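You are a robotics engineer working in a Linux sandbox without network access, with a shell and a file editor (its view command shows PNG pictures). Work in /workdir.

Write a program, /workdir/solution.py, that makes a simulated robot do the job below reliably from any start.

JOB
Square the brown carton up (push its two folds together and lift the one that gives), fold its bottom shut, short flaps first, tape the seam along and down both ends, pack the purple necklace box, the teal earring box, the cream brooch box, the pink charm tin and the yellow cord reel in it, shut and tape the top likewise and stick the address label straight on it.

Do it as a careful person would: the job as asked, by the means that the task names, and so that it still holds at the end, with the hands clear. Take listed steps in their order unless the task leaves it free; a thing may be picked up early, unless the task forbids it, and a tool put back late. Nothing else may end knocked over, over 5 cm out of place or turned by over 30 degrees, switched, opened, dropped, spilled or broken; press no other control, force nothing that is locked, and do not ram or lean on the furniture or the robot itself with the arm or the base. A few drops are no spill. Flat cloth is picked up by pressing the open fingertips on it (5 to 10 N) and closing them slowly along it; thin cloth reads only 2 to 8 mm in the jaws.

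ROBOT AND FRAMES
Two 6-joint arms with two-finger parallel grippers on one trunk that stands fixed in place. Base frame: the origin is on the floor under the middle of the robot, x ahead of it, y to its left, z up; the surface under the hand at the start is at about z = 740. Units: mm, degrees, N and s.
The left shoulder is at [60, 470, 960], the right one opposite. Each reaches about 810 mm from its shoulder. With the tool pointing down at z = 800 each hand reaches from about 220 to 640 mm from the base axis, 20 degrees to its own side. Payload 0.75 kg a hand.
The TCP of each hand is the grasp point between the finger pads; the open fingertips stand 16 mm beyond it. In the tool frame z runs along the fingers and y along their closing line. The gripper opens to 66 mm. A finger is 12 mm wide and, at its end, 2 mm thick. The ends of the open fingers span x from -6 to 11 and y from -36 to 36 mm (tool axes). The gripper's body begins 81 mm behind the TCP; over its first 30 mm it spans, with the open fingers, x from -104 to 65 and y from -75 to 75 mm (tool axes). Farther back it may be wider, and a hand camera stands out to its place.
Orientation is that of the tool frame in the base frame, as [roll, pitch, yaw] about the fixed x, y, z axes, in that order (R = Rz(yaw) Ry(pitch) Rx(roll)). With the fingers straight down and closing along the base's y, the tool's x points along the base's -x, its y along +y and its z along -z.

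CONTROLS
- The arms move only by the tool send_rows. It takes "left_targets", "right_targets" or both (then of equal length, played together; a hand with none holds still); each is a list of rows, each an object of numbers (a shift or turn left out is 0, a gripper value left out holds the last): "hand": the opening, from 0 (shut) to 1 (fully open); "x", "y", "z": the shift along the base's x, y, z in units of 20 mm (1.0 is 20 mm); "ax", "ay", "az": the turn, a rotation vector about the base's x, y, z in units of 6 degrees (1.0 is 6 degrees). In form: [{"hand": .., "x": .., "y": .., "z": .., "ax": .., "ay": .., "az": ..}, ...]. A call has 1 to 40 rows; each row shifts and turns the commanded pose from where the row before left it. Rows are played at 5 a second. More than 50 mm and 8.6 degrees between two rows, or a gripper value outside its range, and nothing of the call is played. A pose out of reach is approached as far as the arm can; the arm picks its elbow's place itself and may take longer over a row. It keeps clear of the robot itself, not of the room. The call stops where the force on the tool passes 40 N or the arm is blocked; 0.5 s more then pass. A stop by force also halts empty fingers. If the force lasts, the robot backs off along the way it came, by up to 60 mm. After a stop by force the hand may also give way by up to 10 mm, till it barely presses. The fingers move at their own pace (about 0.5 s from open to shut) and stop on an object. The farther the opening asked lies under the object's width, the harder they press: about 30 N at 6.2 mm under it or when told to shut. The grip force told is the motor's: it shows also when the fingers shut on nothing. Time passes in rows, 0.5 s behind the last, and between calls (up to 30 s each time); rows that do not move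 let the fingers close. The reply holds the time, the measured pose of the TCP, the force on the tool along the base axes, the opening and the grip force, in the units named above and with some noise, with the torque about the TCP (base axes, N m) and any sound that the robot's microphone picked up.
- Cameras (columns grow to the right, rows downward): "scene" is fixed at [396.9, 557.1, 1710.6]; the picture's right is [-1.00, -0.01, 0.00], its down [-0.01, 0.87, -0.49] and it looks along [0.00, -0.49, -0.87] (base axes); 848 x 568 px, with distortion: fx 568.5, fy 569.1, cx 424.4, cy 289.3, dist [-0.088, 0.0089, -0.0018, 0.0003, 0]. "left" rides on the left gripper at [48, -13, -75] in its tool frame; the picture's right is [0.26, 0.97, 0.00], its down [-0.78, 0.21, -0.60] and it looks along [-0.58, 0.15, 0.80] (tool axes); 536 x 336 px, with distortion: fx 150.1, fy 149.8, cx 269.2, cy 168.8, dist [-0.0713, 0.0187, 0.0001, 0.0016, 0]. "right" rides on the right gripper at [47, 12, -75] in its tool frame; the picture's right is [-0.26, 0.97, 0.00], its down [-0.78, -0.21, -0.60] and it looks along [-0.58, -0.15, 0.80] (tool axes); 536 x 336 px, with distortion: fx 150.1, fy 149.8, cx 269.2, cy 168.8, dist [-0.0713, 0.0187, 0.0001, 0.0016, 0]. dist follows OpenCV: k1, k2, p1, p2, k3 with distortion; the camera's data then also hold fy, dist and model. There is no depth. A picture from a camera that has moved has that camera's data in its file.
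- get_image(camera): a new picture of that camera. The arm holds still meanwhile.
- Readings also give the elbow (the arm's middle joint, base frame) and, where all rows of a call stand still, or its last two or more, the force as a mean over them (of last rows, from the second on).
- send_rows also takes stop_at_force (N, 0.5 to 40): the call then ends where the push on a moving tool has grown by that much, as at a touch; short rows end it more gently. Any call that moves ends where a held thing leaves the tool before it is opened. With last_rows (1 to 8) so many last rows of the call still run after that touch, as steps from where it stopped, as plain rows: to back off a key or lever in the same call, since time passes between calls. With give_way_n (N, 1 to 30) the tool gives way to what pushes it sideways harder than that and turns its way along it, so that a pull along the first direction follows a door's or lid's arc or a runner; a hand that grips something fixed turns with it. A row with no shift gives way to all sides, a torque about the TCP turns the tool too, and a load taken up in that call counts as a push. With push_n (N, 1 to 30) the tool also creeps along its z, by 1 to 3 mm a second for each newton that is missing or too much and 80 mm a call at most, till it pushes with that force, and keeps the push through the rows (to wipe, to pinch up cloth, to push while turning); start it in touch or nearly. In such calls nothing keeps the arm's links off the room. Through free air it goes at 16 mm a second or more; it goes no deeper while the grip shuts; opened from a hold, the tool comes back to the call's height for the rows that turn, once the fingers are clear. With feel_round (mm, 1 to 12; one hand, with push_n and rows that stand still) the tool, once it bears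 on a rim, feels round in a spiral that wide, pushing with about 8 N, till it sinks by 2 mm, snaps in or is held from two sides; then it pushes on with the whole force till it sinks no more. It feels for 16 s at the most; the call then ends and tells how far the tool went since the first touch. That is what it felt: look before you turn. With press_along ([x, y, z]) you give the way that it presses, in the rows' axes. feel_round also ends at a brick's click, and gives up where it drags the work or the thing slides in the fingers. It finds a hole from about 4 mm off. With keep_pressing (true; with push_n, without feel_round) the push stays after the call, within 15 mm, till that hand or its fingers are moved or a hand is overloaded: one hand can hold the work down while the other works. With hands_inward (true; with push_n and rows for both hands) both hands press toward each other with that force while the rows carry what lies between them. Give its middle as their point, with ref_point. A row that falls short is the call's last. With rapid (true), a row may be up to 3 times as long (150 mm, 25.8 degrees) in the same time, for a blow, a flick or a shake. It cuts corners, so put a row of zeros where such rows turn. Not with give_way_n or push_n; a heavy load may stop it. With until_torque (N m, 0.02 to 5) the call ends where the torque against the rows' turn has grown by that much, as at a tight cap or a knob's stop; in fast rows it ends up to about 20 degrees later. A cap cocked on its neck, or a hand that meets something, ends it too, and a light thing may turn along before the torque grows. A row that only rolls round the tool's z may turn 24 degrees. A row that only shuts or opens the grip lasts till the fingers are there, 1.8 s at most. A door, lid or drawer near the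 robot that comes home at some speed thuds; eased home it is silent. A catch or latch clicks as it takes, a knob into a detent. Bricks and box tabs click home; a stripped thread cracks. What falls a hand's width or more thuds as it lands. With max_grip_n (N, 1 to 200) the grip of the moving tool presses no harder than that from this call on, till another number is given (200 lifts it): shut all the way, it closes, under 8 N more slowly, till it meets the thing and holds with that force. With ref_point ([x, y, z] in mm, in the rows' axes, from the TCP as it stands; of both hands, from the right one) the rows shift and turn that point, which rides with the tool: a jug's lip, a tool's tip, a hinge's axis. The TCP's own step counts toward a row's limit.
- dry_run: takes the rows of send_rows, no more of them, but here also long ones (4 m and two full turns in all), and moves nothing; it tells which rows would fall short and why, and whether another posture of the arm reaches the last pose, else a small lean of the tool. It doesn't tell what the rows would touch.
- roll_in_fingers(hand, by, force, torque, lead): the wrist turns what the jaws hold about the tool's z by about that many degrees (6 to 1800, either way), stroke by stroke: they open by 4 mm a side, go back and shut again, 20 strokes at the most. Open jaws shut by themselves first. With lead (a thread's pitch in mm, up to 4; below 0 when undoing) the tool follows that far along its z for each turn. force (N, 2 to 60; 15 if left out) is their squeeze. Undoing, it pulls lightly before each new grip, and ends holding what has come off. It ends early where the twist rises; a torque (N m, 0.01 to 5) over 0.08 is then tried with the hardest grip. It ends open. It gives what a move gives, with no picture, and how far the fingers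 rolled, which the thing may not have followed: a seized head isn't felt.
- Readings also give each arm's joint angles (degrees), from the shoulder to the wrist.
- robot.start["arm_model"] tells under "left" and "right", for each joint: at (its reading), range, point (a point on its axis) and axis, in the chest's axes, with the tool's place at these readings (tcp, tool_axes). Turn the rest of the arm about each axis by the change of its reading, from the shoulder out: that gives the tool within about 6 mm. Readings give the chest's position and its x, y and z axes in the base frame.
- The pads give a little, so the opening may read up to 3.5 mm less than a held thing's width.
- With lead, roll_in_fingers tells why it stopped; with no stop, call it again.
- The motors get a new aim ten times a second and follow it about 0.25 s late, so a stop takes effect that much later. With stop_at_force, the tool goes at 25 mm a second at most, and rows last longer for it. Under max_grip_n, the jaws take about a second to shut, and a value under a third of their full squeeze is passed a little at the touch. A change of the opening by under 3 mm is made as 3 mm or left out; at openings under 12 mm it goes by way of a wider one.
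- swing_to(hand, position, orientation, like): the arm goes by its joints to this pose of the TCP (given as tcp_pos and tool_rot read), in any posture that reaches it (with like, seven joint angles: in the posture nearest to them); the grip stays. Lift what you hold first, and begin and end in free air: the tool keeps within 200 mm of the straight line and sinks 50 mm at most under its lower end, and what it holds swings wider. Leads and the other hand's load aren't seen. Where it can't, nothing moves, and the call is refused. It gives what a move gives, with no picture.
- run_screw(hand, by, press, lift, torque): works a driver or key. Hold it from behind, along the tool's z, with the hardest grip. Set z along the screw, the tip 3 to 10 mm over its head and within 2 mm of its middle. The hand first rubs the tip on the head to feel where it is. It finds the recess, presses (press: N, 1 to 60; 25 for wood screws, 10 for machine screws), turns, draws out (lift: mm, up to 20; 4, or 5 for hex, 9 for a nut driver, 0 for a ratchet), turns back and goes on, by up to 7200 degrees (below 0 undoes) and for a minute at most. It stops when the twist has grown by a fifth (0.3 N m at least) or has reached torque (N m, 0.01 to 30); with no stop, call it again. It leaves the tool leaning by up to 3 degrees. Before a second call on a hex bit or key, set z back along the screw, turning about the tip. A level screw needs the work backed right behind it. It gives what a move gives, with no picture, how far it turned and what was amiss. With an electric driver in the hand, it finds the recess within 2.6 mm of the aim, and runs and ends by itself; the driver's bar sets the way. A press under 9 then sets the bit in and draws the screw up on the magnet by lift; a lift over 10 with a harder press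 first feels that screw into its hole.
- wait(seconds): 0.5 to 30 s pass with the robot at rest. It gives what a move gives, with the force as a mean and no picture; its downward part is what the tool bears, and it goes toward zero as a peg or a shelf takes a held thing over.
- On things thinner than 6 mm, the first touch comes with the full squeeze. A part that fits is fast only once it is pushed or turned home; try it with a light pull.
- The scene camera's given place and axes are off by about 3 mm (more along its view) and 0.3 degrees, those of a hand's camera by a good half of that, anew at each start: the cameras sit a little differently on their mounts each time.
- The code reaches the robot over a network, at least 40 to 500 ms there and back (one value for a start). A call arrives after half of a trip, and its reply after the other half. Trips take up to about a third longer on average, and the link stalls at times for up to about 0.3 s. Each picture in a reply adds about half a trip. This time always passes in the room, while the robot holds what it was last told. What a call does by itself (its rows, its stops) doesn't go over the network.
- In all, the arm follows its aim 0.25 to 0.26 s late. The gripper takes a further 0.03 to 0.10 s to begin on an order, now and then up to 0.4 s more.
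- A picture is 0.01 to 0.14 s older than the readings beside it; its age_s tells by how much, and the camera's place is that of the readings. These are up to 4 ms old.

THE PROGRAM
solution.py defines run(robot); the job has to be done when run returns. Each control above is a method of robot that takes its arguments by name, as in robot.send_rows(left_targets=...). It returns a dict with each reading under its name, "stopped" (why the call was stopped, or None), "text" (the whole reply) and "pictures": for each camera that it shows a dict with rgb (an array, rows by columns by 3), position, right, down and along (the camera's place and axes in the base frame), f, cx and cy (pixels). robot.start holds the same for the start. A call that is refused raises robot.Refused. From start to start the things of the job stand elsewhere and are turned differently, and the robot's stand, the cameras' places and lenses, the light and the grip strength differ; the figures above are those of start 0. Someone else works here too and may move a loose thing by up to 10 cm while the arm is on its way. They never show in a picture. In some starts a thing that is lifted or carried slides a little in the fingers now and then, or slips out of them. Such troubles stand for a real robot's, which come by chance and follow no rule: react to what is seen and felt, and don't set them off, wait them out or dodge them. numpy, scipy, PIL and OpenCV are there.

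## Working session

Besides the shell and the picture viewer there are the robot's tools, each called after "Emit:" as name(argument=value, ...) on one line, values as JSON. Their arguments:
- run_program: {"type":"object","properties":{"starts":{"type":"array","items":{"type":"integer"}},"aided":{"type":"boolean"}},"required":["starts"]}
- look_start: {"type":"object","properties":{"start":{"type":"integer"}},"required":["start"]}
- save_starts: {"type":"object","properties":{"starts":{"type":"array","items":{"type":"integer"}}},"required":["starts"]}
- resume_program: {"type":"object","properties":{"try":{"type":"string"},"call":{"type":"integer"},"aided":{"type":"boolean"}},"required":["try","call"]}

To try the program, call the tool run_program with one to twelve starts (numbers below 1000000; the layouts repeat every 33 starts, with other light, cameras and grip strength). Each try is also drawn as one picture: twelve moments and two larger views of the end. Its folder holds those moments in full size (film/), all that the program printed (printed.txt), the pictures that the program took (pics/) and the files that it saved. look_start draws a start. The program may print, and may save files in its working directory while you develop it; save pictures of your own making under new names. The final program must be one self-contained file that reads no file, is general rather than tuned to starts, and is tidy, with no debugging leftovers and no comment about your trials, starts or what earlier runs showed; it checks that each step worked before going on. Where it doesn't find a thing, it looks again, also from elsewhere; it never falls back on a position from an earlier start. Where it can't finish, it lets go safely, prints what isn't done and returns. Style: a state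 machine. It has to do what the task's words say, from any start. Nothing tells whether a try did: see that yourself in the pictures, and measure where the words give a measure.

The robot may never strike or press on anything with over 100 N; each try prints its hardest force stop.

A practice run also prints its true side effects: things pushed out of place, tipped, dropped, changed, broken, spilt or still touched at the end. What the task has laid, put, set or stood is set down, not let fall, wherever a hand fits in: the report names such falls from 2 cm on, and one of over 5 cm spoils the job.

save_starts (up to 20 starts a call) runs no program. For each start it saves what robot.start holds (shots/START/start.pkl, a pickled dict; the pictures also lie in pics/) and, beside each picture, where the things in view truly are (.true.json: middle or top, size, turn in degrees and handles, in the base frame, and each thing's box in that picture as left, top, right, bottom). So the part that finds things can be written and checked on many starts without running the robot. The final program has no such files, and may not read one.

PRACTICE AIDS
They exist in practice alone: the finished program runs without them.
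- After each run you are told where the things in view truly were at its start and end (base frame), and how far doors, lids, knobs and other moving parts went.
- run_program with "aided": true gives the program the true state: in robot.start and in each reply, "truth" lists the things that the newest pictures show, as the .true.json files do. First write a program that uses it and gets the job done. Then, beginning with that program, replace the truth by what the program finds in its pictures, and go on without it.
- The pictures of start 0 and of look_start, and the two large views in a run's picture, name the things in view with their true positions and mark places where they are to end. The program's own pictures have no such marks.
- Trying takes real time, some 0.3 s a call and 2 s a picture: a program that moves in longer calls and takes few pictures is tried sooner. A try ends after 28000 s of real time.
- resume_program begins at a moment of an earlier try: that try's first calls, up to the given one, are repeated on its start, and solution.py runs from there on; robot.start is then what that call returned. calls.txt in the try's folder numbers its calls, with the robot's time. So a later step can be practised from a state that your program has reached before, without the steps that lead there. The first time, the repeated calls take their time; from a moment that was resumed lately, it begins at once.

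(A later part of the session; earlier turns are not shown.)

```bash
mkdir -p /workdir/src /workdir/states /workdir/exp && cd /workdir && cat > src/geom.py <<'EOF'
import math
import numpy as np
import cv2
from scipy.spatial.transform import Rotation

X, Y, Z = np.eye(3)


def vec(*a):
    return np.array(a, float)


def unit(v):
    v = np.asarray(v, float)
    return v / np.linalg.norm(v)


def sind(a):
    return math.sin(math.radians(a))


def cosd(a):
    return math.cos(math.radians(a))


def wrap(a, period=360.0):
    return (a + period / 2) % period - period / 2


def heading(v):
    return math.degrees(math.atan2(v[1], v[0]))


def from_rotvec(v):
    """Rotation matrix of a rotation vector given in degrees."""
    return cv2.Rodrigues(np.radians(np.asarray(v, float)))[0]


def to_rotvec(R):
    return np.degrees(Rotation.from_matrix(R).as_rotvec())


def rot(axis, deg):
    return from_rotvec(unit(axis) * deg)


def pose(p=(0, 0, 0), R=None):
    T = np.eye(4)
    T[:3, 3] = p
    if R is not None:
        T[:3, :3] = R
    return T


def inv(T):
    return pose(-T[:3, :3].T @ T[:3, 3], T[:3, :3].T)


def apply(T, p):
    return np.asarray(p, float) @ T[:3, :3].T + T[:3, 3]


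def shifted(T, d):
    return pose(T[:3, 3] + d, T[:3, :3])


def turn_about(point, axis, deg):
    """The motion that turns space about a line."""
    R = rot(axis, deg)
    point = np.asarray(point, float)
    return pose(point - R @ point, R)


def aim(z, x=None, y=None):
    """Tool axes with the fingers along z and the tool's x (or y) as near as can be to the one given."""
    z = unit(z)
    if y is None:
        y = unit(np.cross(z, x))
    else:
        y = unit(np.asarray(y, float) - z * np.dot(y, z))
    return np.column_stack([np.cross(y, z), y, z])


def gap(A, B):
    """Distance and angle between two poses."""
    return np.linalg.norm(B[:3, 3] - A[:3, 3]), np.linalg.norm(to_rotvec(B[:3, :3] @ A[:3, :3].T))


def blend(A, B, s):
    R = from_rotvec(s * to_rotvec(B[:3, :3] @ A[:3, :3].T)) @ A[:3, :3]
    return pose(A[:3, 3] + s * (B[:3, 3] - A[:3, 3]), R)


# ---------------------------------------------------------------- arm kinematics

SIDE = {"left": 1.0, "right": -1.0}
JOINT_LO = vec(-175, -104, 2, -175, -105, -175)
JOINT_HI = vec(175, 70, 178, 175, 126, 175)
UPPER, FORE, HAND = math.hypot(60, 300), 300.0, 200.0
UPPER_LEAN = math.degrees(math.atan2(60, 300))
TOOL_AT_ZERO = np.array([[0, 0, 1], [0, 1, 0], [-1, 0, 0]], float)


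def shoulder(side):
    return vec(60, 470 * SIDE[side], 960)


def forward(side, q):
    """Tool pose, elbow and wrist for six joint angles."""
    m = -SIDE[side]
    R = rot(Z, m * q[0]) @ rot(Y, q[1])
    elbow = shoulder(side) + R @ vec(60, 0, 300)
    R = R @ rot(Y, q[2] - 90)
    wrist = elbow + FORE * R[:, 0]
    R = R @ rot(X, m * q[3]) @ rot(Y, q[4]) @ rot(X, m * q[5])
    return pose(wrist + HAND * R[:, 0], R @ TOOL_AT_ZERO), elbow, wrist


def inverse(side, T):
    """The elbow-up joint solutions for a tool pose (one for each wrist posture)."""
    m = -SIDE[side]
    w = T[:3, 3] - HAND * T[:3, 2] - shoulder(side)
    d = np.linalg.norm(w)
    if not 60 < d < UPPER + FORE:
        return []
    yaw = heading(w)
    lift = math.degrees(math.acos((UPPER ** 2 + d * d - FORE ** 2) / (2 * UPPER * d)))
    inner = math.degrees(math.acos((UPPER ** 2 + FORE ** 2 - d * d) / (2 * UPPER * FORE)))
    q1 = 90 - math.degrees(math.asin(w[2] / d)) - lift - UPPER_LEAN
    q2 = 180 - inner + UPPER_LEAN
    M = (rot(Z, yaw) @ rot(Y, q1 + q2 - 90)).T @ T[:3, :3] @ TOOL_AT_ZERO.T
    b = math.degrees(math.acos(np.clip(M[0, 0], -1, 1)))
    a = math.degrees(math.atan2(M[1, 0], -M[2, 0]))
    c = math.degrees(math.atan2(M[0, 1], M[0, 2]))
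    return [vec(m * yaw, q1, q2, m * a, b, m * c), vec(m * yaw, q1, q2, wrap(m * a + 180), -b, wrap(m * c + 180))]
EOF
cat > src/dev0.py <<'EOF'
"""Early development helpers."""
import pickle, os, time, json, sys
from geom import *
np.set_printoptions(precision=1, suppress=True, linewidth=200)

def key(r):
    return '/workdir/states/%s_%s_%s.pkl' % (r['t'], '_'.join(map(str, r['left_tcp_pos'])), '_'.join(map(str, r['right_tcp_pos'])))

class Bot:
    def __init__(s, robot):
        s.robot = robot; s.r = robot.start; s.n = 0
        s.mem = {}
        if 't' in s.r and s.r['t'] > 0:
            st = pickle.load(open(key(s.r), 'rb')); s.cmd = st['cmd']; s.mem = st['mem']; s.n = st['n']
        else:
            s.cmd = {h: s.tcp(h) for h in SIDE}
        s.truth = {}
        s.note(s.r)
    def note(s, r):
        for t in r.get('truth', []): s.truth[t['name']] = t
    def tcp(s, h):
        return pose(s.r[h + '_tcp_pos'], Rotation.from_euler('xyz', s.r[h + '_tool_rot'], degrees=True).as_matrix())
    def q(s, h):
        return np.array(s.r[h + '_joint angles'])[[0, 1, 3, 4, 5, 6]]
    def force(s, h):
        return np.array(s.r.get(h + '_mean force', s.r[h + '_force']))
    def save(s):
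        pickle.dump(dict(cmd=s.cmd, mem=s.mem, n=s.n), open(key(s.r), 'wb'))
    def call(s, name, **kw):
        s.n += 1
        r = getattr(s.robot, name)(**kw); s.note(r)
        if 't' in r: s.r = r
        return r
    def rows(s, h, poses, grip=None):
        out = []; A = s.cmd[h]
        for B in poses:
            d = (B[:3, 3] - A[:3, 3]) / 20; w = to_rotvec(B[:3, :3] @ A[:3, :3].T) / 6
            row = dict(zip(('x', 'y', 'z', 'ax', 'ay', 'az'), [round(float(v), 5) for v in (*d, *w)]))
            if grip is not None: row['hand'] = float(np.clip(grip / 66, 0, 1))
            out.append(row); A = B
        return out
    def go(s, left=None, right=None, v=30, w=7, gl=None, gr=None, hold=0, **kw):
        """waypoints (list or single) for each hand; v mm/row, w deg/row"""
        way = {h: (p if isinstance(p, list) else [p]) for h, p in (('left', left), ('right', right)) if p is not None}
        grips = dict(left=gl, right=gr)
        for h in SIDE:
            if grips[h] is not None and h not in way: way[h] = [s.cmd[h]]
        n = max(len(p) for p in way.values())
        for h in way: way[h] = way[h] + [way[h][-1]] * (n - len(way[h]))
        path = {h: [] for h in way}; cur = {h: s.cmd[h] for h in way}
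        for i in range(n):
            k = max(1, *[int(np.ceil(max(gap(cur[h], way[h][i])[0] / v, gap(cur[h], way[h][i])[1] / w) - 1e-6)) for h in way])
            for h in way:
                path[h] += [blend(cur[h], way[h][i], (j + 1) / k) for j in range(k)]; cur[h] = way[h][i]
        for h in way: path[h] += [path[h][-1]] * hold
        N = len(next(iter(path.values())))
        for i in range(0, N, 40):
            r = s.call('send_rows', **{h + '_targets': s.rows(h, path[h][i:i + 40], grips[h]) for h in way}, **kw)
            for h in way: s.cmd[h] = path[h][i:i + 40][-1]
            if r['stopped']:
                print('STOPPED', r['stopped'])
                for h in way: s.cmd[h] = s.tcp(h)
                s.save(); return r
        s.save(); return r
    def settle(s, left=None, right=None, n=2, tol=1.5):
        goal = {h: p for h, p in (('left', left), ('right', right)) if p is not None}
        for i in range(n):
            if all(gap(s.tcp(h), T)[0] < tol for h, T in goal.items()): break
            s.go(**{h: pose(s.cmd[h][:3, 3] + T[:3, 3] - s.tcp(h)[:3, 3], T[:3, :3] @ s.tcp(h)[:3, :3].T @ s.cmd[h][:3, :3]) for h, T in goal.items()})
    def swing(s, h, T, like=None):
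        kw = {} if like is None else dict(like=[float(v) for v in np.insert(like, 2, 0)])
        r = s.call('swing_to', hand=h, position=[float(v) for v in T[:3, 3]], orientation=[float(v) for v in Rotation.from_matrix(T[:3, :3]).as_euler('xyz', degrees=True)], **kw)
        s.cmd[h] = T.copy(); s.save(); return r
    def pic(s, cam, name=None):
        r = s.call('get_image', camera=cam); p = r['pictures'][cam]
        if name:
            cv2.imwrite(name + '.png', p['rgb'][..., ::-1])
            pickle.dump(dict(pic=p, truth=r.get('truth'), r={k: v for k, v in s.r.items() if k != 'pictures'}), open(name + '.pkl', 'wb'))
        return p
    def show(s, tag='', hands=('left', 'right')):
        for h in hands:
            T = s.tcp(h)
            print(f'[{s.n}] {tag} t={s.r["t"]} {h[0]} p={T[:3,3]} err={T[:3,3]-s.cmd[h][:3,3]} rerr={to_rotvec(T[:3,:3]@s.cmd[h][:3,:3].T)} F={s.force(h)} gap={s.r[h+"_finger_gap"]} gf={s.r[h+"_gripper_force"]} q={s.q(h)}')
        snd = [l for l in s.r['text'].split('\n') if not l.startswith(('left', 'right', 'chest', 't:'))]
        if snd: print('   ', snd)
    def carton(s):
        for k, t in s.truth.items():
            if 'carton' in k and 'inside' not in k:
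                print('    ', k[13:] or 'body', t.get('centre'), {x: t[x] for x in ('now', 'yaw', 'tilt') if x in t})

def cam_pose_tool(h):
    if h == 'left':
        return pose([48, -13, -75], np.column_stack([[0.26, 0.97, 0], [-0.78, 0.21, -0.6], [-0.58, 0.15, 0.8]]))
    return pose([47, 12, -75], np.column_stack([[-0.26, 0.97, 0], [-0.78, -0.21, -0.6], [-0.58, -0.15, 0.8]]))
EOF
cd src && python3 -c "
from geom import *
import pickle
s=pickle.load(open('../shots/0/start.pkl','rb'))
for h in SIDE:
    q=np.array(s['arm_model'][h]['at'])[[0,1,3,4,5,6]]
    T,e,w=forward(h,q); print(T.round(4),e,w, s['arm_model'][h]['tcp'],s['arm_model'][h]['tool_axes']); print(inverse(h,T))
"
cat > /workdir/exp/e1.py <<'EOF'
import sys; sys.path.insert(0,'/workdir/src')
from dev0 import *
def run(robot):
    b=Bot(robot)
    D=aim(-Z,x=-X)
    b.go(left=pose([250,450,1050],D), right=pose([430,-270,900],D))
    b.show(); b.pic('right','a0')
    b.go(right=pose([520,-270,850],D)); b.show(); b.pic('right','a1')
    b.go(right=pose([580,-270,850],aim([-0.3,0,-1],x=-X))); b.show(); b.pic('right','a2')
    # camera on the left side, looking to -y
    b.go(right=pose([530,-230,860],aim([0,0,-1],x=[-0.3,1,0]))); b.show(); b.pic('right','a3')
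    b.go(right=pose([530,-180,790],aim([0,0,-1],x=[-0.3,1,0]))); b.show(); b.pic('right','a4')
    b.go(right=[pose([530,-180,880],aim([0,0,-1],x=[-0.3,1,0])),pose([520,-400,880],D)]); b.show(); b.pic('right','a5')
    b.go(right=pose([540,-390,800],aim([0,0,-1],x=[0,-1,0]))); b.show(); b.pic('right','a6')
    b.go(right=[pose([540,-390,900],aim([0,0,-1],x=[0,-1,0])),pose([370,-450,880],D)]); b.show(); b.pic('right','a7')
    b.go(right=pose([290,-450,830],aim([0.5,0,-1],x=-X))); b.show(); b.pic('right','a8')
    b.go(right=pose([230,-550,1050],D)); b.show(); b.pic('scene','s0')
EOF
cp /workdir/exp/e1.py /workdir/solution.py
```

```text
[[-9.9990000e-01  2.6000000e-03 -1.1100000e-02  3.3288440e+02]
 [ 2.5000000e-03  1.0000000e+00  6.8000000e-03  2.5315840e+02]
 [ 1.1100000e-02  6.8000000e-03 -9.9990000e-01  1.0538897e+03]
 [ 0.0000000e+00  0.0000000e+00  0.0000000e+00  1.0000000e+00]] [ 100.13880137  438.1635589  1261.6211492 ] [ 335.10336783  251.79935954 1253.87274905] [332.6, 253.4, 94.1] [[-0.9999, 0.0016, 0.0103], [0.0017, 1.0, 0.0068], [-0.0103, 0.0068, -0.9999]]
[array([ 3.842e+01, -1.670e+00,  9.315e+01,  9.000e-02,  8.926e+01,
        3.827e+01]), array([  38.42,   -1.67,   93.15, -179.91,  -89.26, -141.73])]
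[[-1.000000e+00 -6.000000e-04 -7.400000e-03  3.471256e+02]
 [-5.000000e-04  9.999000e-01 -1.180000e-02 -7.086850e+01]
 [ 7.400000e-03 -1.180000e-02 -9.999000e-01  9.871917e+02]
 [ 0.000000e+00  0.000000e+00  0.000000e+00  1.000000e+00]] [ 173.58600552 -311.98655095 1196.07195782] [ 348.61381621  -68.49926639 1187.17208459] [347.0, -71.2, 27.7] [[-1.0, 0.0002, 0.0066], [0.0001, 0.9999, -0.0119], [-0.0066, -0.0119, -0.9999]]
[array([ 5.429e+01,  2.819e+01,  6.351e+01, -5.000e-02,  8.910e+01,
        5.426e+01]), array([  54.29,   28.19,   63.51,  179.95,  -89.1 , -125.74])]
```

Emit:
run_program(starts=[0], aided=true)

```text
start 0: the program ran to its end; ended at 31 s after 20 calls; force stops 0; side effects: none; picture: runs/005_start0/film.png
truly, at the start (base frame, mm): brown carton middle [484.0, 89.0, 742.0], turned -87.0 degrees; purple necklace box middle [355.0, 327.0, 765.0], turned 92.0 degrees; teal earring box middle [459.0, 288.0, 767.0], turned 92.0 degrees; cream brooch box middle [451.0, 381.0, 766.0], turned 92.0 degrees; pink charm tin middle [558.0, 296.0, 768.0], turned 95.0 degrees; yellow cord reel middle [551.0, 390.0, 769.0], turned 95.0 degrees; address label middle [405.0, -452.0, 815.0], turned -93.0 degrees; brown carton back bottom flap middle [402.0, -65.0, 751.0], turned to 0.0 degrees (shut 90.0, open 0.0); brown carton back wall middle [491.0, -61.0, 751.0], turned to 178.0 degrees (shut 90.0, open 0.0); brown carton front bottom flap middle [396.0, 85.0, 742.0], turned to 0.0 degrees (shut 90.0, open 0.0); brown carton left bottom flap middle [398.0, 120.0, 748.0], turned to 0.0 degrees (shut 90.0, open 0.0); brown carton back top flap middle [580.0, -57.0, 751.0], turned to 0.0 degrees (shut 90.0, open 0.0); brown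 carton left wall middle [483.0, 124.0, 748.0], turned to 2.0 degrees (shut 90.0, open 0.0); red tape gun middle [450.0, -293.0, 769.0], turned -3.0 degrees; grey project board middle [460.0, 336.0, 745.0], turned 95.0 degrees; brown carton front top flap middle [573.0, 92.0, 742.0], turned to 0.0 degrees (shut 90.0, open 0.0)
truly, at the end (base frame, mm): brown carton middle [484.0, 89.0, 742.0], turned -87.0 degrees; purple necklace box middle [355.0, 327.0, 765.0], turned 92.0 degrees; brown carton inside top [440.0, 87.0, 818.0], turned -87.0 degrees; teal earring box middle [459.0, 288.0, 767.0], turned 92.0 degrees; cream brooch box middle [451.0, 381.0, 766.0], turned 92.0 degrees; pink charm tin middle [558.0, 296.0, 768.0], turned 95.0 degrees; yellow cord reel middle [551.0, 390.0, 769.0], turned 95.0 degrees; address label middle [405.0, -452.0, 815.0], turned -93.0 degrees; label feeder middle [431.0, -453.0, 777.0], turned -93.0 degrees; grey project board middle [460.0, 336.0, 745.0], turned 95.0 degrees
truly, parts that move: brown carton back bottom flap turns from 90 (shut) to 0 (open) degrees: 0 at the start, 0 to 0 on the way, 0 at the end; brown carton back wall turns from 90 (shut) to 0 (open) degrees: 178 at the start, 178 to 178 on the way, 178 at the end; brown carton front bottom flap turns from 90 (shut) to 0 (open) degrees: 0 at the start, 0 to 0 on the way, 0 at the end; brown carton left bottom flap turns from 90 (shut) to 0 (open) degrees: 0 at the start, 0 to 0 on the way, 0 at the end; brown carton back top flap turns from 90 (shut) to 0 (open) degrees: 0 at the start, 0 to 0 on the way, 0 at the end; brown carton left wall turns from 90 (shut) to 0 (open) degrees: 2 at the start, 2 to 2 on the way, 2 at the end; brown carton front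 top flap turns from 90 (shut) to 0 (open) degrees: 0 at the start, 0 to 0 on the way, 0 at the end; brown carton right bottom flap turns from 90 (shut) to 0 (open) degrees: -0 at the start, -0 to -0 on the way, -0 at the end
[5]  t=6.3 l p=[ 253.   450.  1052.1] err=[3.  0.  2.1] rerr=[-0.1 -0.   0.2] F=[ 9.  -2.4  5.1] gap=66.0 gf=0.0 q=[  5.8 -31.5 120.6   0.1  91.    6. ]
[5]  t=6.3 r p=[ 571.1 -272.1  850.9] err=[-8.9 -2.1  0.9] rerr=[ 0.4 -1.2 -0.3] F=[-21.2  -7.1  -0.3] gap=66.0 gf=0.0 q=[ 19.2  65.9  21.2   5.8 107.4  20.5]
[7]  t=9.8 l p=[ 253.   450.  1052.1] err=[3.  0.  2.1] rerr=[-0.1 -0.   0.2] F=[ 9.5 -2.3  4.4] gap=66.0 gf=0.0 q=[  5.8 -31.5 120.6   0.1  91.    6. ]
[7]  t=9.8 r p=[ 521.2 -232.8  846.3] err=[ -8.8  -2.8 -13.7] rerr=[-2.8  0.9  0.4] F=[19.9  9.9 -2.8] gap=66.0 gf=0.0 q=[ 28.   41.4  68.   -2.1  72.7 101.5]
[9]  t=11.7 l p=[ 253.   450.  1052.1] err=[3.  0.  2.1] rerr=[-0.1 -0.   0.2] F=[10.2 -1.5  4.9] gap=66.0 gf=0.0 q=[  5.8 -31.5 120.6   0.1  91.    6. ]
[9]  t=11.7 r p=[ 520.6 -182.7  795. ] err=[-9.4 -2.7  5. ] rerr=[-2.3 -0.6  0.2] F=[-16.3 -10.4   3. ] gap=66.0 gf=0.1 q=[ 32.8  49.8  62.4  -2.4  68.6 106.8]
[11]  t=15.8 l p=[ 253.   450.  1052.1] err=[3.  0.  2.1] rerr=[-0.1 -0.   0.2] F=[ 9.1 -1.8  4.6] gap=66.0 gf=0.0 q=[  5.8 -31.5 120.6   0.1  91.    6. ]
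[11]  t=15.8 r p=[ 511.4 -399.3  872.3] err=[-8.6  0.7 -7.7] rerr=[ 0.7  0.4 -0.3] F=[19.   3.5 -2.7] gap=66.0 gf=0.0 q=[ 8.6 26.6 89.   0.8 64.7  8.5]
[13]  t=19.6 l p=[ 253.   450.  1052.1] err=[3.  0.  2.1] rerr=[-0.1 -0.   0.2] F=[ 8.6 -1.4  4. ] gap=66.0 gf=0.0 q=[  5.8 -31.5 120.6   0.1  91.    6. ]
[13]  t=19.6 r p=[ 530.8 -386.9  810.7] err=[-9.2  3.1 10.7] rerr=[ 2.5  1.9 -0.8] F=[-13.8  -0.1   6.9] gap=66.0 gf=0.0 q=[  8.9  36.5  84.7   3.1  60.3 -82. ]
[15]  t=24.4 l p=[ 253.   450.  1052.1] err=[3.  0.  2.1] rerr=[-0.1 -0.   0.2] F=[ 9.1 -2.2  4.3] gap=66.0 gf=0.0 q=[  5.8 -31.5 120.6   0.1  91.    6. ]
[15]  t=24.4 r p=[ 362.6 -447.8  882.1] err=[-7.4  2.2  2.1] rerr=[ 1.  -0.2  0.4] F=[12.2  1.8 -2.8] gap=66.0 gf=0.0 q=[  3.6   0.3 126.1   1.2  53.4   2.4]
[17]  t=26.7 l p=[ 252.9  450.  1052.1] err=[2.9 0.  2.1] rerr=[-0.1 -0.   0.2] F=[10.  -2.4  4.2] gap=66.0 gf=0.1 q=[  5.8 -31.5 120.6   0.1  91.    6. ]
[17]  t=26.7 r p=[ 283.  -451.   837.2] err=[-7.  -1.   7.2] rerr=[ 0.9 -1.   0.3] F=[10.9 -1.4 -5.8] gap=66.0 gf=0.1 q=[  7.  -17.7 164.1 -20.9   6.6  27.1]
[19]  t=29.9 l p=[ 252.9  450.  1052.1] err=[2.9 0.  2.1] rerr=[-0.1 -0.   0.2] F=[ 8.8 -2.4  4.1] gap=66.0 gf=0.0 q=[  5.8 -31.5 120.6   0.1  91.    6. ]
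[19]  t=29.9 r p=[ 222.8 -545.2 1056.4] err=[-7.2  4.8  6.4] rerr=[ 1.4 -2.3  0.2] F=[-6.3  4.4 -7.7] gap=66.0 gf=0.1 q=[-27.4 -35.3 122.1   2.3  91.9 -27.6]
```

```bash
cd /workdir && cat > mont.py <<'EOF'
#!/usr/bin/env python3
"""mont.py out cols scale file[:x0,y0,x1,y1] ..."""
import sys, cv2, numpy as np, os
out, cols, sc = sys.argv[1], int(sys.argv[2]), float(sys.argv[3])
ims=[]
for f in sys.argv[4:]:
    crop=None
    if ':' in f: f,c=f.split(':'); crop=list(map(int,c.split(',')))
    im=cv2.imread(f)
    if im is None: print('missing',f); continue
    if crop: im=im[crop[1]:crop[3],crop[0]:crop[2]]
    im=cv2.resize(im,None,fx=sc,fy=sc,interpolation=cv2.INTER_CUBIC if sc>=1 else cv2.INTER_AREA)
    cv2.putText(im,os.path.basename(f)[:-4],(4,14),0,0.5,(0,255,255),1)
    ims.append(im)
h=max(i.shape[0] for i in ims); w=max(i.shape[1] for i in ims)
rows=(len(ims)+cols-1)//cols
W=np.zeros((rows*h,cols*w,3),np.uint8)
for k,im in enumerate(ims): W[(k//cols)*h:(k//cols)*h+im.shape[0],(k%cols)*w:(k%cols)*w+im.shape[1]]=im
cv2.imwrite('/workdir/v/'+out+'.png',W)
EOF
chmod +x mont.py; cd runs/005_start0; ../../mont.py m 3 1.0 a?.png
```

```text
(no output)
```

View /workdir/v/m.png

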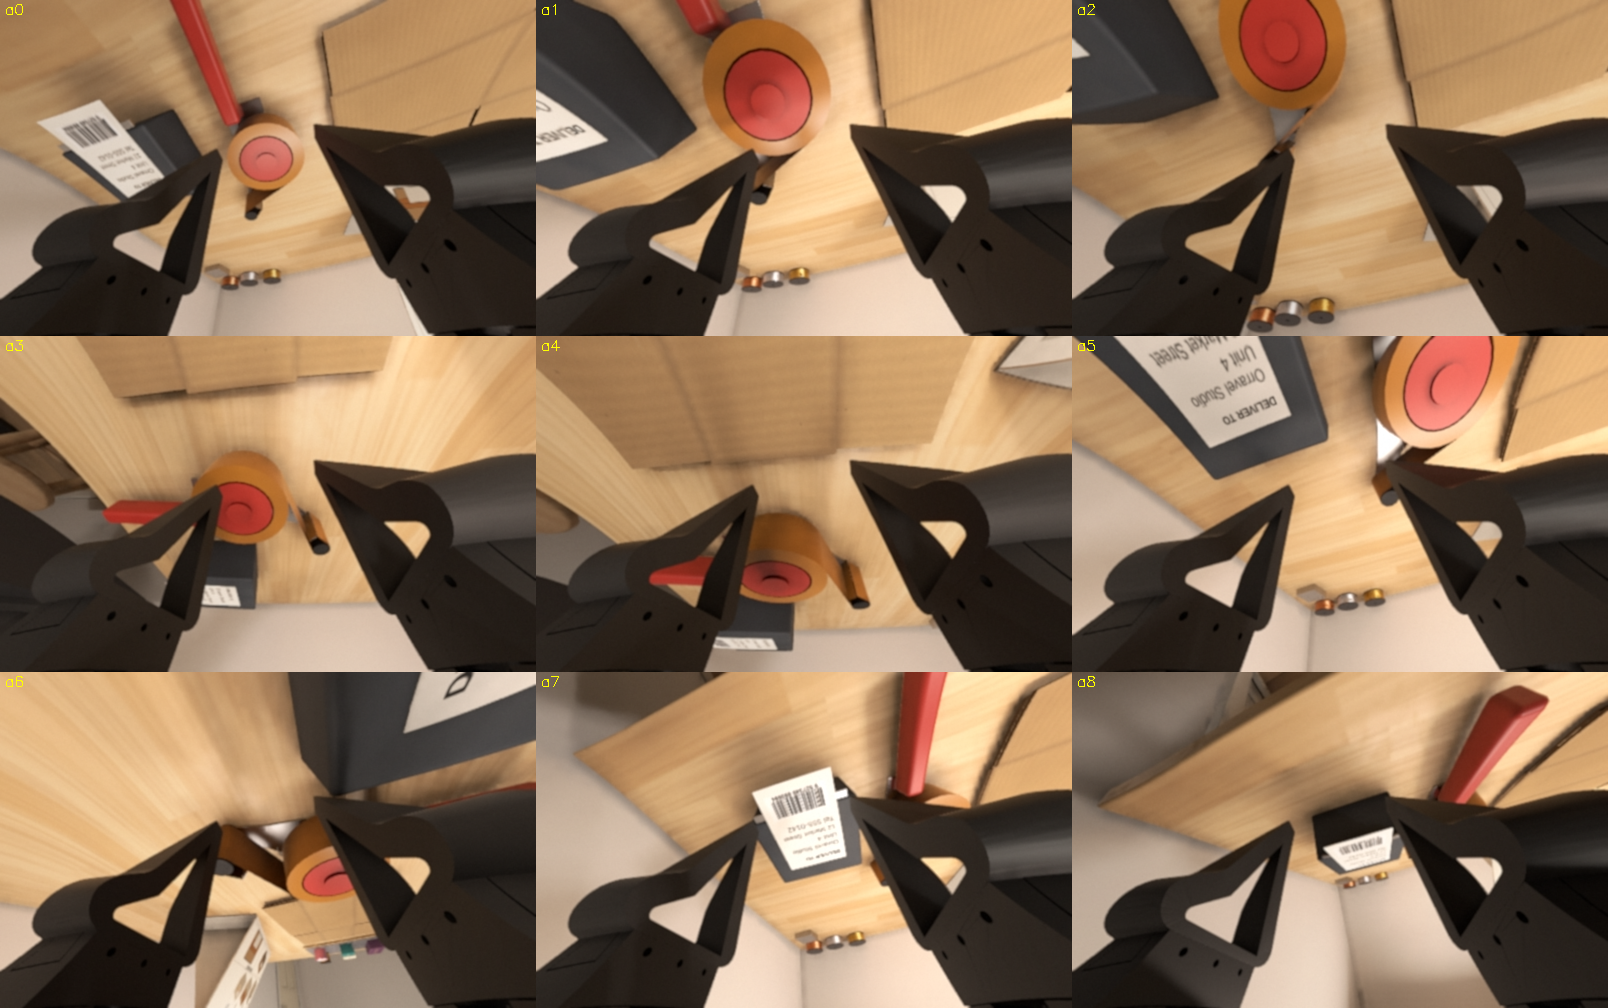

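```bash
cd /workdir/runs/005_start0; ../../mont.py m 3 4 a0.png:200,90,330,220 a1.png:170,110,300,230 a2.png:150,50,280,180 a3.png:220,110,350,240 a4.png:220,160,350,290 a5.png:270,60,400,190 a6.png:200,110,330,240 s0.png:320,90,450,220 ../../shots/29/pics/000_scene.png:320,110,450,240
```

```text
(no output)
```

View /workdir/v/m.png

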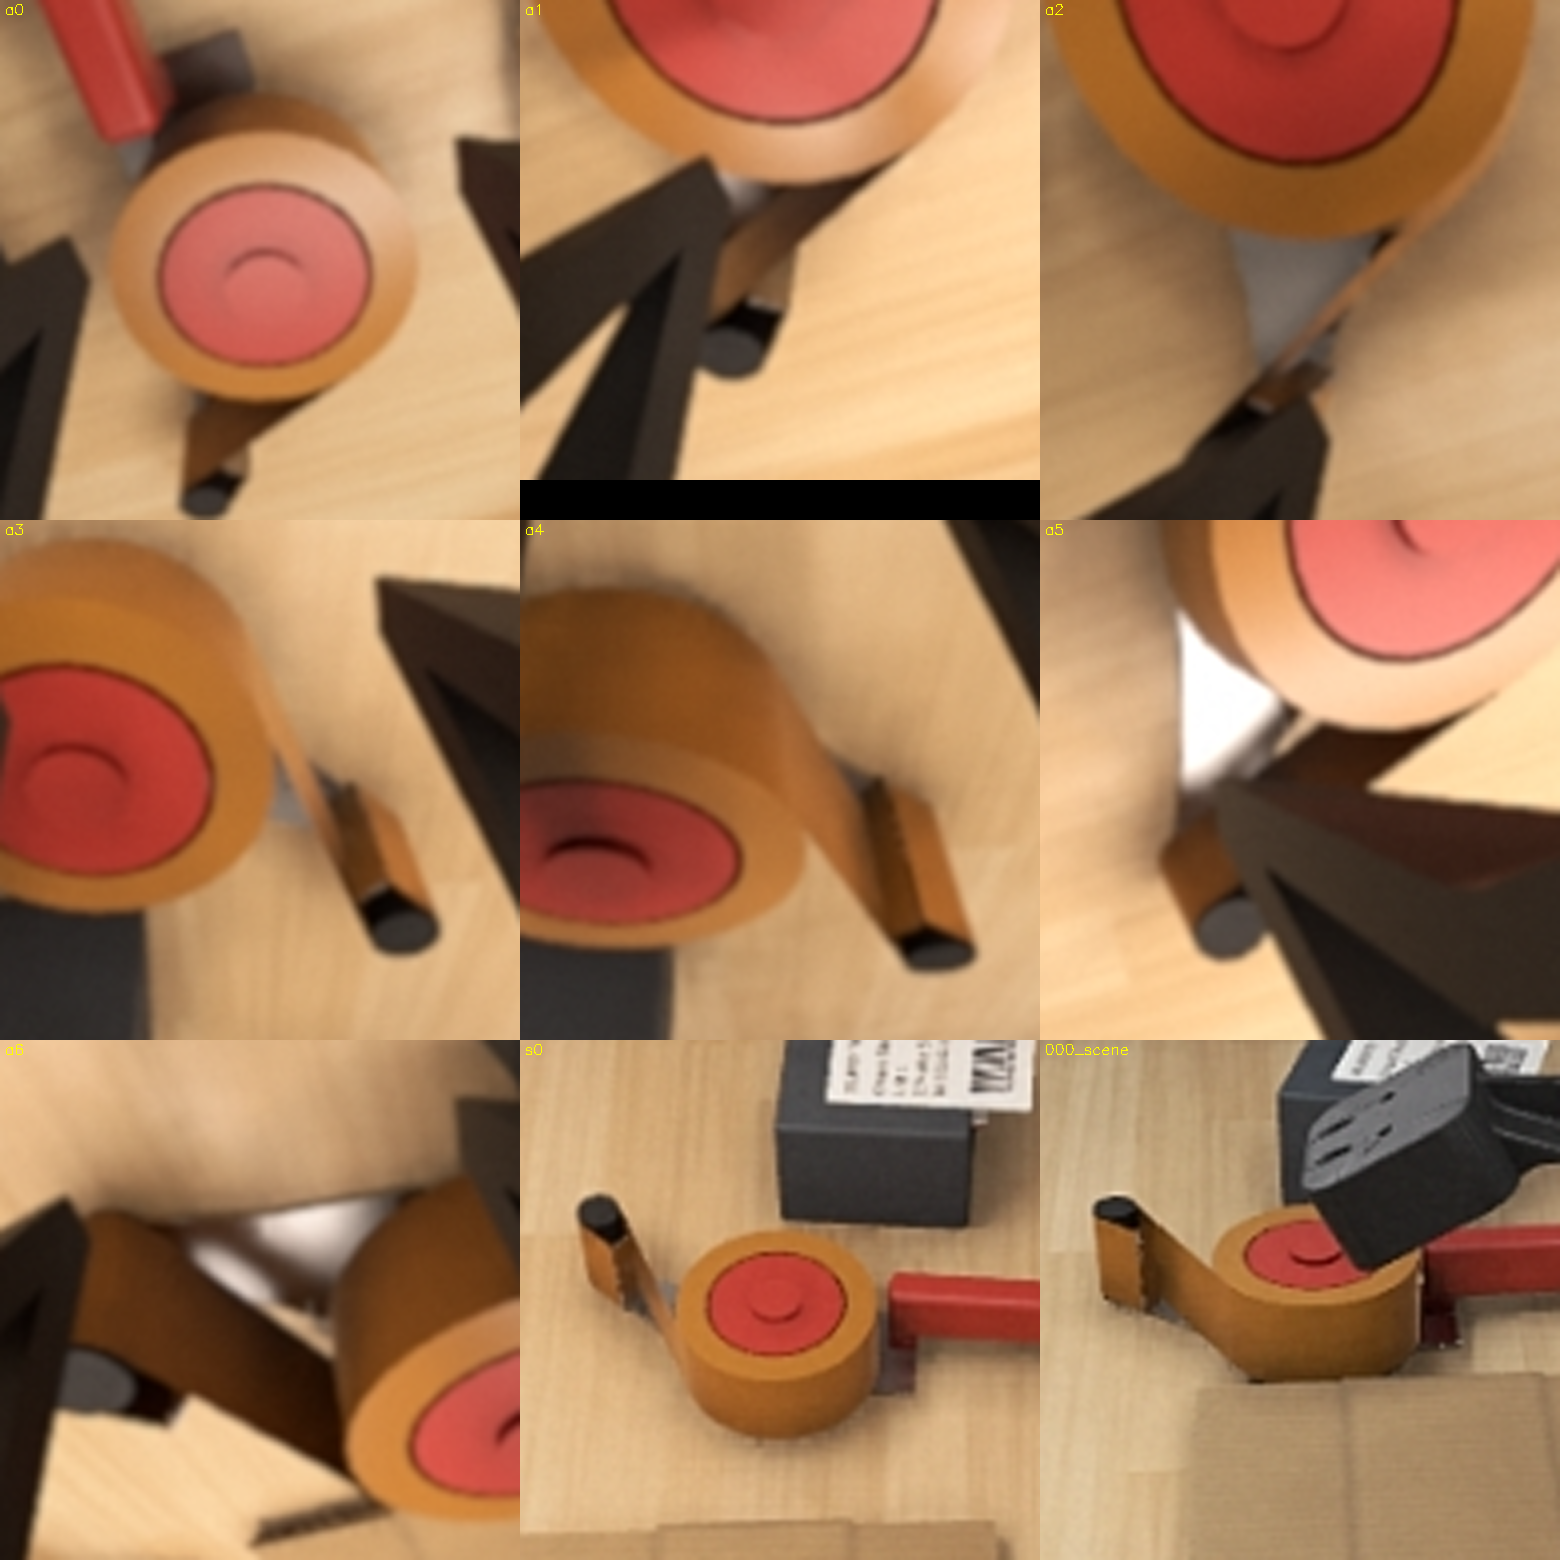

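```bash
cd /workdir && cat > src/camtools.py <<'EOF'
from geom import *
import pickle
def K(p): return np.array([[p['f'],0,p['cx']],[0,p.get('fy',p['f']),p['cy']],[0,0,1.]])
def campose(p):
    R=np.column_stack([p['right'],p['down'],p['along']]); u,_,vt=np.linalg.svd(R)
    return pose(p['position'],u@vt)
def project(p,P,T=None):
    T=campose(p) if T is None else T
    Q=apply(inv(T),np.asarray(P,float).reshape(-1,3))
    x=Q[:,0]/Q[:,2]; y=Q[:,1]/Q[:,2]; k1,k2,p1,p2,k3=p.get('dist',np.zeros(5))
    r=x*x+y*y; g=1+k1*r+k2*r*r+k3*r**3
    return np.column_stack([p['f']*(x*g+2*p1*x*y+p2*(r+2*x*x))+p['cx'],p.get('fy',p['f'])*(y*g+p1*(r+2*y*y)+2*p2*x*y)+p['cy']])
def ray(p,uv,T=None):
    T=campose(p) if T is None else T
    n=cv2.undistortPointsIter(np.asarray(uv,float).reshape(-1,1,2),K(p),np.asarray(p['dist']),None,None,(3,50,1e-9)).reshape(-1,2)
    return np.column_stack([n,np.ones(len(n))])@T[:3,:3].T
def on_plane(p,uv,z,T=None):
    T=campose(p) if T is None else T
    d=ray(p,uv,T); return T[:3,3]+d*((z-T[2,3])/d[:,2])[:,None]
def ortho(p,F,xr,yr,s,grid=20,T=None):
    """view of the plane z=0 of frame F; image right = +x, up = +y"""
    xs=np.arange(xr[0],xr[1],1/s); ys=np.arange(yr[1],yr[0],-1/s)
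    gx,gy=np.meshgrid(xs,ys); P=apply(F,np.stack([gx,gy,0*gx],-1).reshape(-1,3))
    uv=project(p,P,T).reshape(*gx.shape,2).astype(np.float32)
    im=cv2.remap(p['rgb'][...,::-1],uv[...,0],uv[...,1],cv2.INTER_CUBIC).copy()
    if grid:
        o=im.copy()
        for x in range(int(np.ceil(xr[0]/grid))*grid,xr[1],grid):
            u=int((x-xr[0])*s); cv2.line(o,(u,0),(u,o.shape[0]),(255,255,0),1); cv2.putText(im,str(x),(u+1,10),0,0.35,(255,0,0),1)
        for y in range(int(np.ceil(yr[0]/grid))*grid,yr[1],grid):
            u=int((yr[1]-y)*s); cv2.line(o,(0,u),(o.shape[1],u),(255,255,0),1); cv2.putText(im,str(y),(0,u-1),0,0.35,(255,0,0),1)
        im=cv2.addWeighted(im,0.75,o,0.25,0)
    return im
def load(f): return pickle.load(open(f,'rb'))
EOF
cd src && python3 -c "
from camtools import *
d=load('../runs/005_start0/s0.pkl'); p=d['pic']
for t in d['truth']:
    if 'feeder' in t['name']: print(t)
ims=[ortho(p,pose([450,-293,z],rot(Z,-3)),(-170,180),(-80,80),4) for z in (798,742)]
cv2.imwrite('../v/m.png',np.vstack(ims))
print(on_plane(p,[[518,500],[492,60],[35,558],[185,55]],740))
"
```

```text
{'name': 'label feeder', 'centre': [431.0, -453.0, 777.0], 'size': [120.0, 118.0, 75.0], 'yaw': -93.0, 'tilt': 0, 'foot_top_z': [740.0, 815.0]}
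[[ 244.07687669  408.58058722  740.        ]
 [ 229.9354968  -663.8831747   740.        ]
 [1033.12936932  520.47150495  740.        ]
 [1037.88712588 -692.56593784  740.        ]]
```

View /workdir/v/m.png

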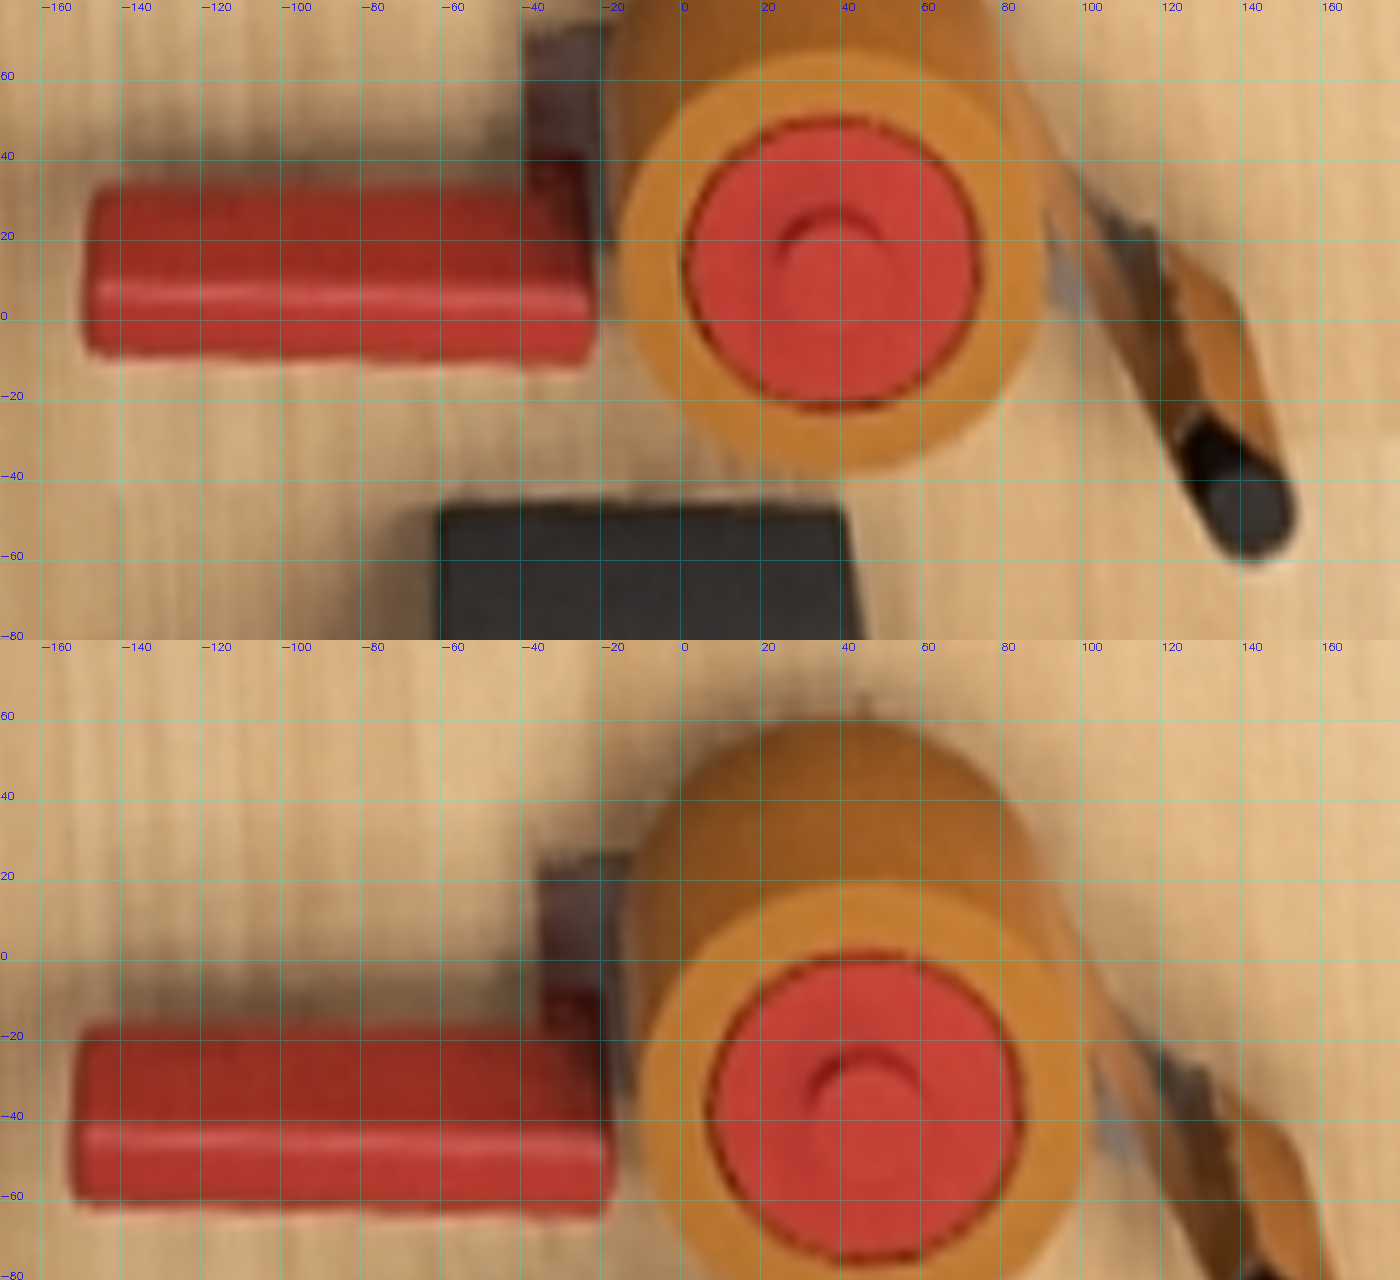

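```bash
cd /workdir && cat > exp/e2.py <<'EOF'
import sys; sys.path.insert(0,'/workdir/src')
from dev0 import *
from camtools import *
def run(robot):
    b=Bot(robot)
    D=aim(-Z,x=-X)
    p=robot.start['pictures']['scene']; al=p['along']
    b.go(right=pose([250,-450,1050],D))
    P=vec(620,290,1230)
    z=unit(np.cross(al,[0,1,0.]))
    z=z*np.sign(z[0])
    b.go(left=pose(P,aim(z,y=al*-1 if 0 else np.cross(z,al)*-1))); b.show(hands=['left']); b.pic('scene','s0'); b.pic('left','l0')
    b.go(gl=0,hold=3); b.pic('scene','s1'); b.pic('left','l1')
    T=b.cmd['left']
    b.go(left=T@pose(R=rot(Z,90))); b.show(hands=['left']); b.pic('scene','s2')
    b.go(left=T@pose(R=rot(Z,-90))); b.show(hands=['left']); b.pic('scene','s3')
EOF
cp exp/e2.py solution.py
```

```text
(no output)
```

Emit:
run_program(starts=[0])

```text
start 0: the program ran to its end; ended at 20 s after 11 calls; force stops 0; side effects: none; picture: runs/006_start0/film.png
truly, at the start (base frame, mm): brown carton middle [484.0, 89.0, 742.0], turned -87.0 degrees; purple necklace box middle [355.0, 327.0, 765.0], turned 92.0 degrees; teal earring box middle [459.0, 288.0, 767.0], turned 92.0 degrees; cream brooch box middle [451.0, 381.0, 766.0], turned 92.0 degrees; pink charm tin middle [558.0, 296.0, 768.0], turned 95.0 degrees; yellow cord reel middle [551.0, 390.0, 769.0], turned 95.0 degrees; address label middle [405.0, -452.0, 815.0], turned -93.0 degrees; brown carton back bottom flap middle [402.0, -65.0, 751.0], turned to 0.0 degrees (shut 90.0, open 0.0); brown carton back wall middle [491.0, -61.0, 751.0], turned to 178.0 degrees (shut 90.0, open 0.0); brown carton front bottom flap middle [396.0, 85.0, 742.0], turned to 0.0 degrees (shut 90.0, open 0.0); brown carton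 left bottom flap middle [398.0, 120.0, 748.0], turned to 0.0 degrees (shut 90.0, open 0.0); brown carton back top flap middle [580.0, -57.0, 751.0], turned to 0.0 degrees (shut 90.0, open 0.0); brown carton left wall middle [483.0, 124.0, 748.0], turned to 2.0 degrees (shut 90.0, open 0.0); red tape gun middle [450.0, -293.0, 769.0], turned -3.0 degrees; grey project board middle [460.0, 336.0, 745.0], turned 95.0 degrees; brown carton front top flap middle [573.0, 92.0, 742.0], turned to 0.0 degrees (shut 90.0, open 0.0)
truly, at the end (base frame, mm): brown carton middle [484.0, 89.0, 742.0], turned -87.0 degrees; purple necklace box middle [355.0, 327.0, 765.0], turned 92.0 degrees; brown carton inside top [440.0, 87.0, 818.0], turned -87.0 degrees; teal earring box middle [459.0, 288.0, 767.0], turned 92.0 degrees; cream brooch box middle [451.0, 381.0, 766.0], turned 92.0 degrees; pink charm tin middle [558.0, 296.0, 768.0], turned 95.0 degrees; yellow cord reel middle [551.0, 390.0, 769.0], turned 95.0 degrees; address label middle [405.0, -452.0, 815.0], turned -93.0 degrees; label feeder middle [431.0, -453.0, 777.0], turned -93.0 degrees; teal project board middle [880.0, 140.0, 1431.0], turned -90.0 degrees; red tape gun middle [450.0, -293.0, 769.0], turned -3.0 degrees
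truly, parts that move: brown carton back bottom flap turns from 90 (shut) to 0 (open) degrees: 0 at the start, 0 to 0 on the way, 0 at the end; brown carton back wall turns from 90 (shut) to 0 (open) degrees: 178 at the start, 178 to 178 on the way, 178 at the end; brown carton front bottom flap turns from 90 (shut) to 0 (open) degrees: 0 at the start, 0 to 0 on the way, 0 at the end; brown carton left bottom flap turns from 90 (shut) to 0 (open) degrees: 0 at the start, 0 to 0 on the way, 0 at the end; brown carton back top flap turns from 90 (shut) to 0 (open) degrees: 0 at the start, 0 to 0 on the way, 0 at the end; brown carton left wall turns from 90 (shut) to 0 (open) degrees: 2 at the start, 2 to 2 on the way, 2 at the end; brown carton front top flap turns from 90 (shut) to 0 (open) degrees: 0 at the start, 0 to 0 on the way, 0 at the end; brown carton left top flap turns from 90 (shut) to 0 (open) degrees: 0 at the start, 0 to 0 on the way, 0 at the end
[2]  t=9.1 l p=[ 626.1  286.3 1209.4] err=[  6.1  -3.7 -20.6] rerr=[0.7 3.6 0.7] F=[-3.1  1.2 -6.1] gap=66.0 gf=0.0 q=[ 26.9  10.3  84.2 -91.2  27.6 -58.4]
[8]  t=16.8 l p=[ 626.4  286.5 1219. ] err=[  6.4  -3.5 -11. ] rerr=[0.5 1.5 0.9] F=[10.3 -6.1  1.1] gap=0.0 gf=23.7 q=[  26.9   10.3   83.7  -94.9   27.9 -145. ]
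[10]  t=19.3 l p=[ 626.3  285.8 1217.3] err=[  6.3  -4.2 -12.7] rerr=[-145.3   -0.5    0.2] F=[10.9 -6.7  2.1] gap=0.0 gf=23.5 q=[  26.9   10.3   84.8  -99.3   27.8 -174.9]
```

```bash
cd /workdir/src && python3 -c "
from camtools import *
ims=[]
for n,mode in (('s0',0),('s1',0),('s2',1)):
    d=load(f'../runs/006_start0/{n}.pkl'); p=d['pic']; r=d['r']
    T=pose(r['left_tcp_pos'],Rotation.from_euler('xyz',r['left_tool_rot'],degrees=True).as_matrix())
    a=inv(T)[:3,:3]@unit(T[:3,3]-p['position']); print(a)
    # image right = tool z, image up = tool y or x
    if abs(a[0])>abs(a[1]): F=T@pose(R=np.column_stack([Z,Y,-X])); print('zy')
    else: F=T@pose(R=np.column_stack([Z,X,Y])); print('zx')
    ims.append(ortho(p,F,(-230,40),(-130,130),2.2))
cv2.imwrite('../v/m.png',np.hstack(ims))
"
```

```text
[-0.90921253  0.01332296  0.41611907]
zy
[-0.90770843  0.01821813  0.4192058 ]
zy
[0.00960199 0.92069365 0.39016792]
zx
```

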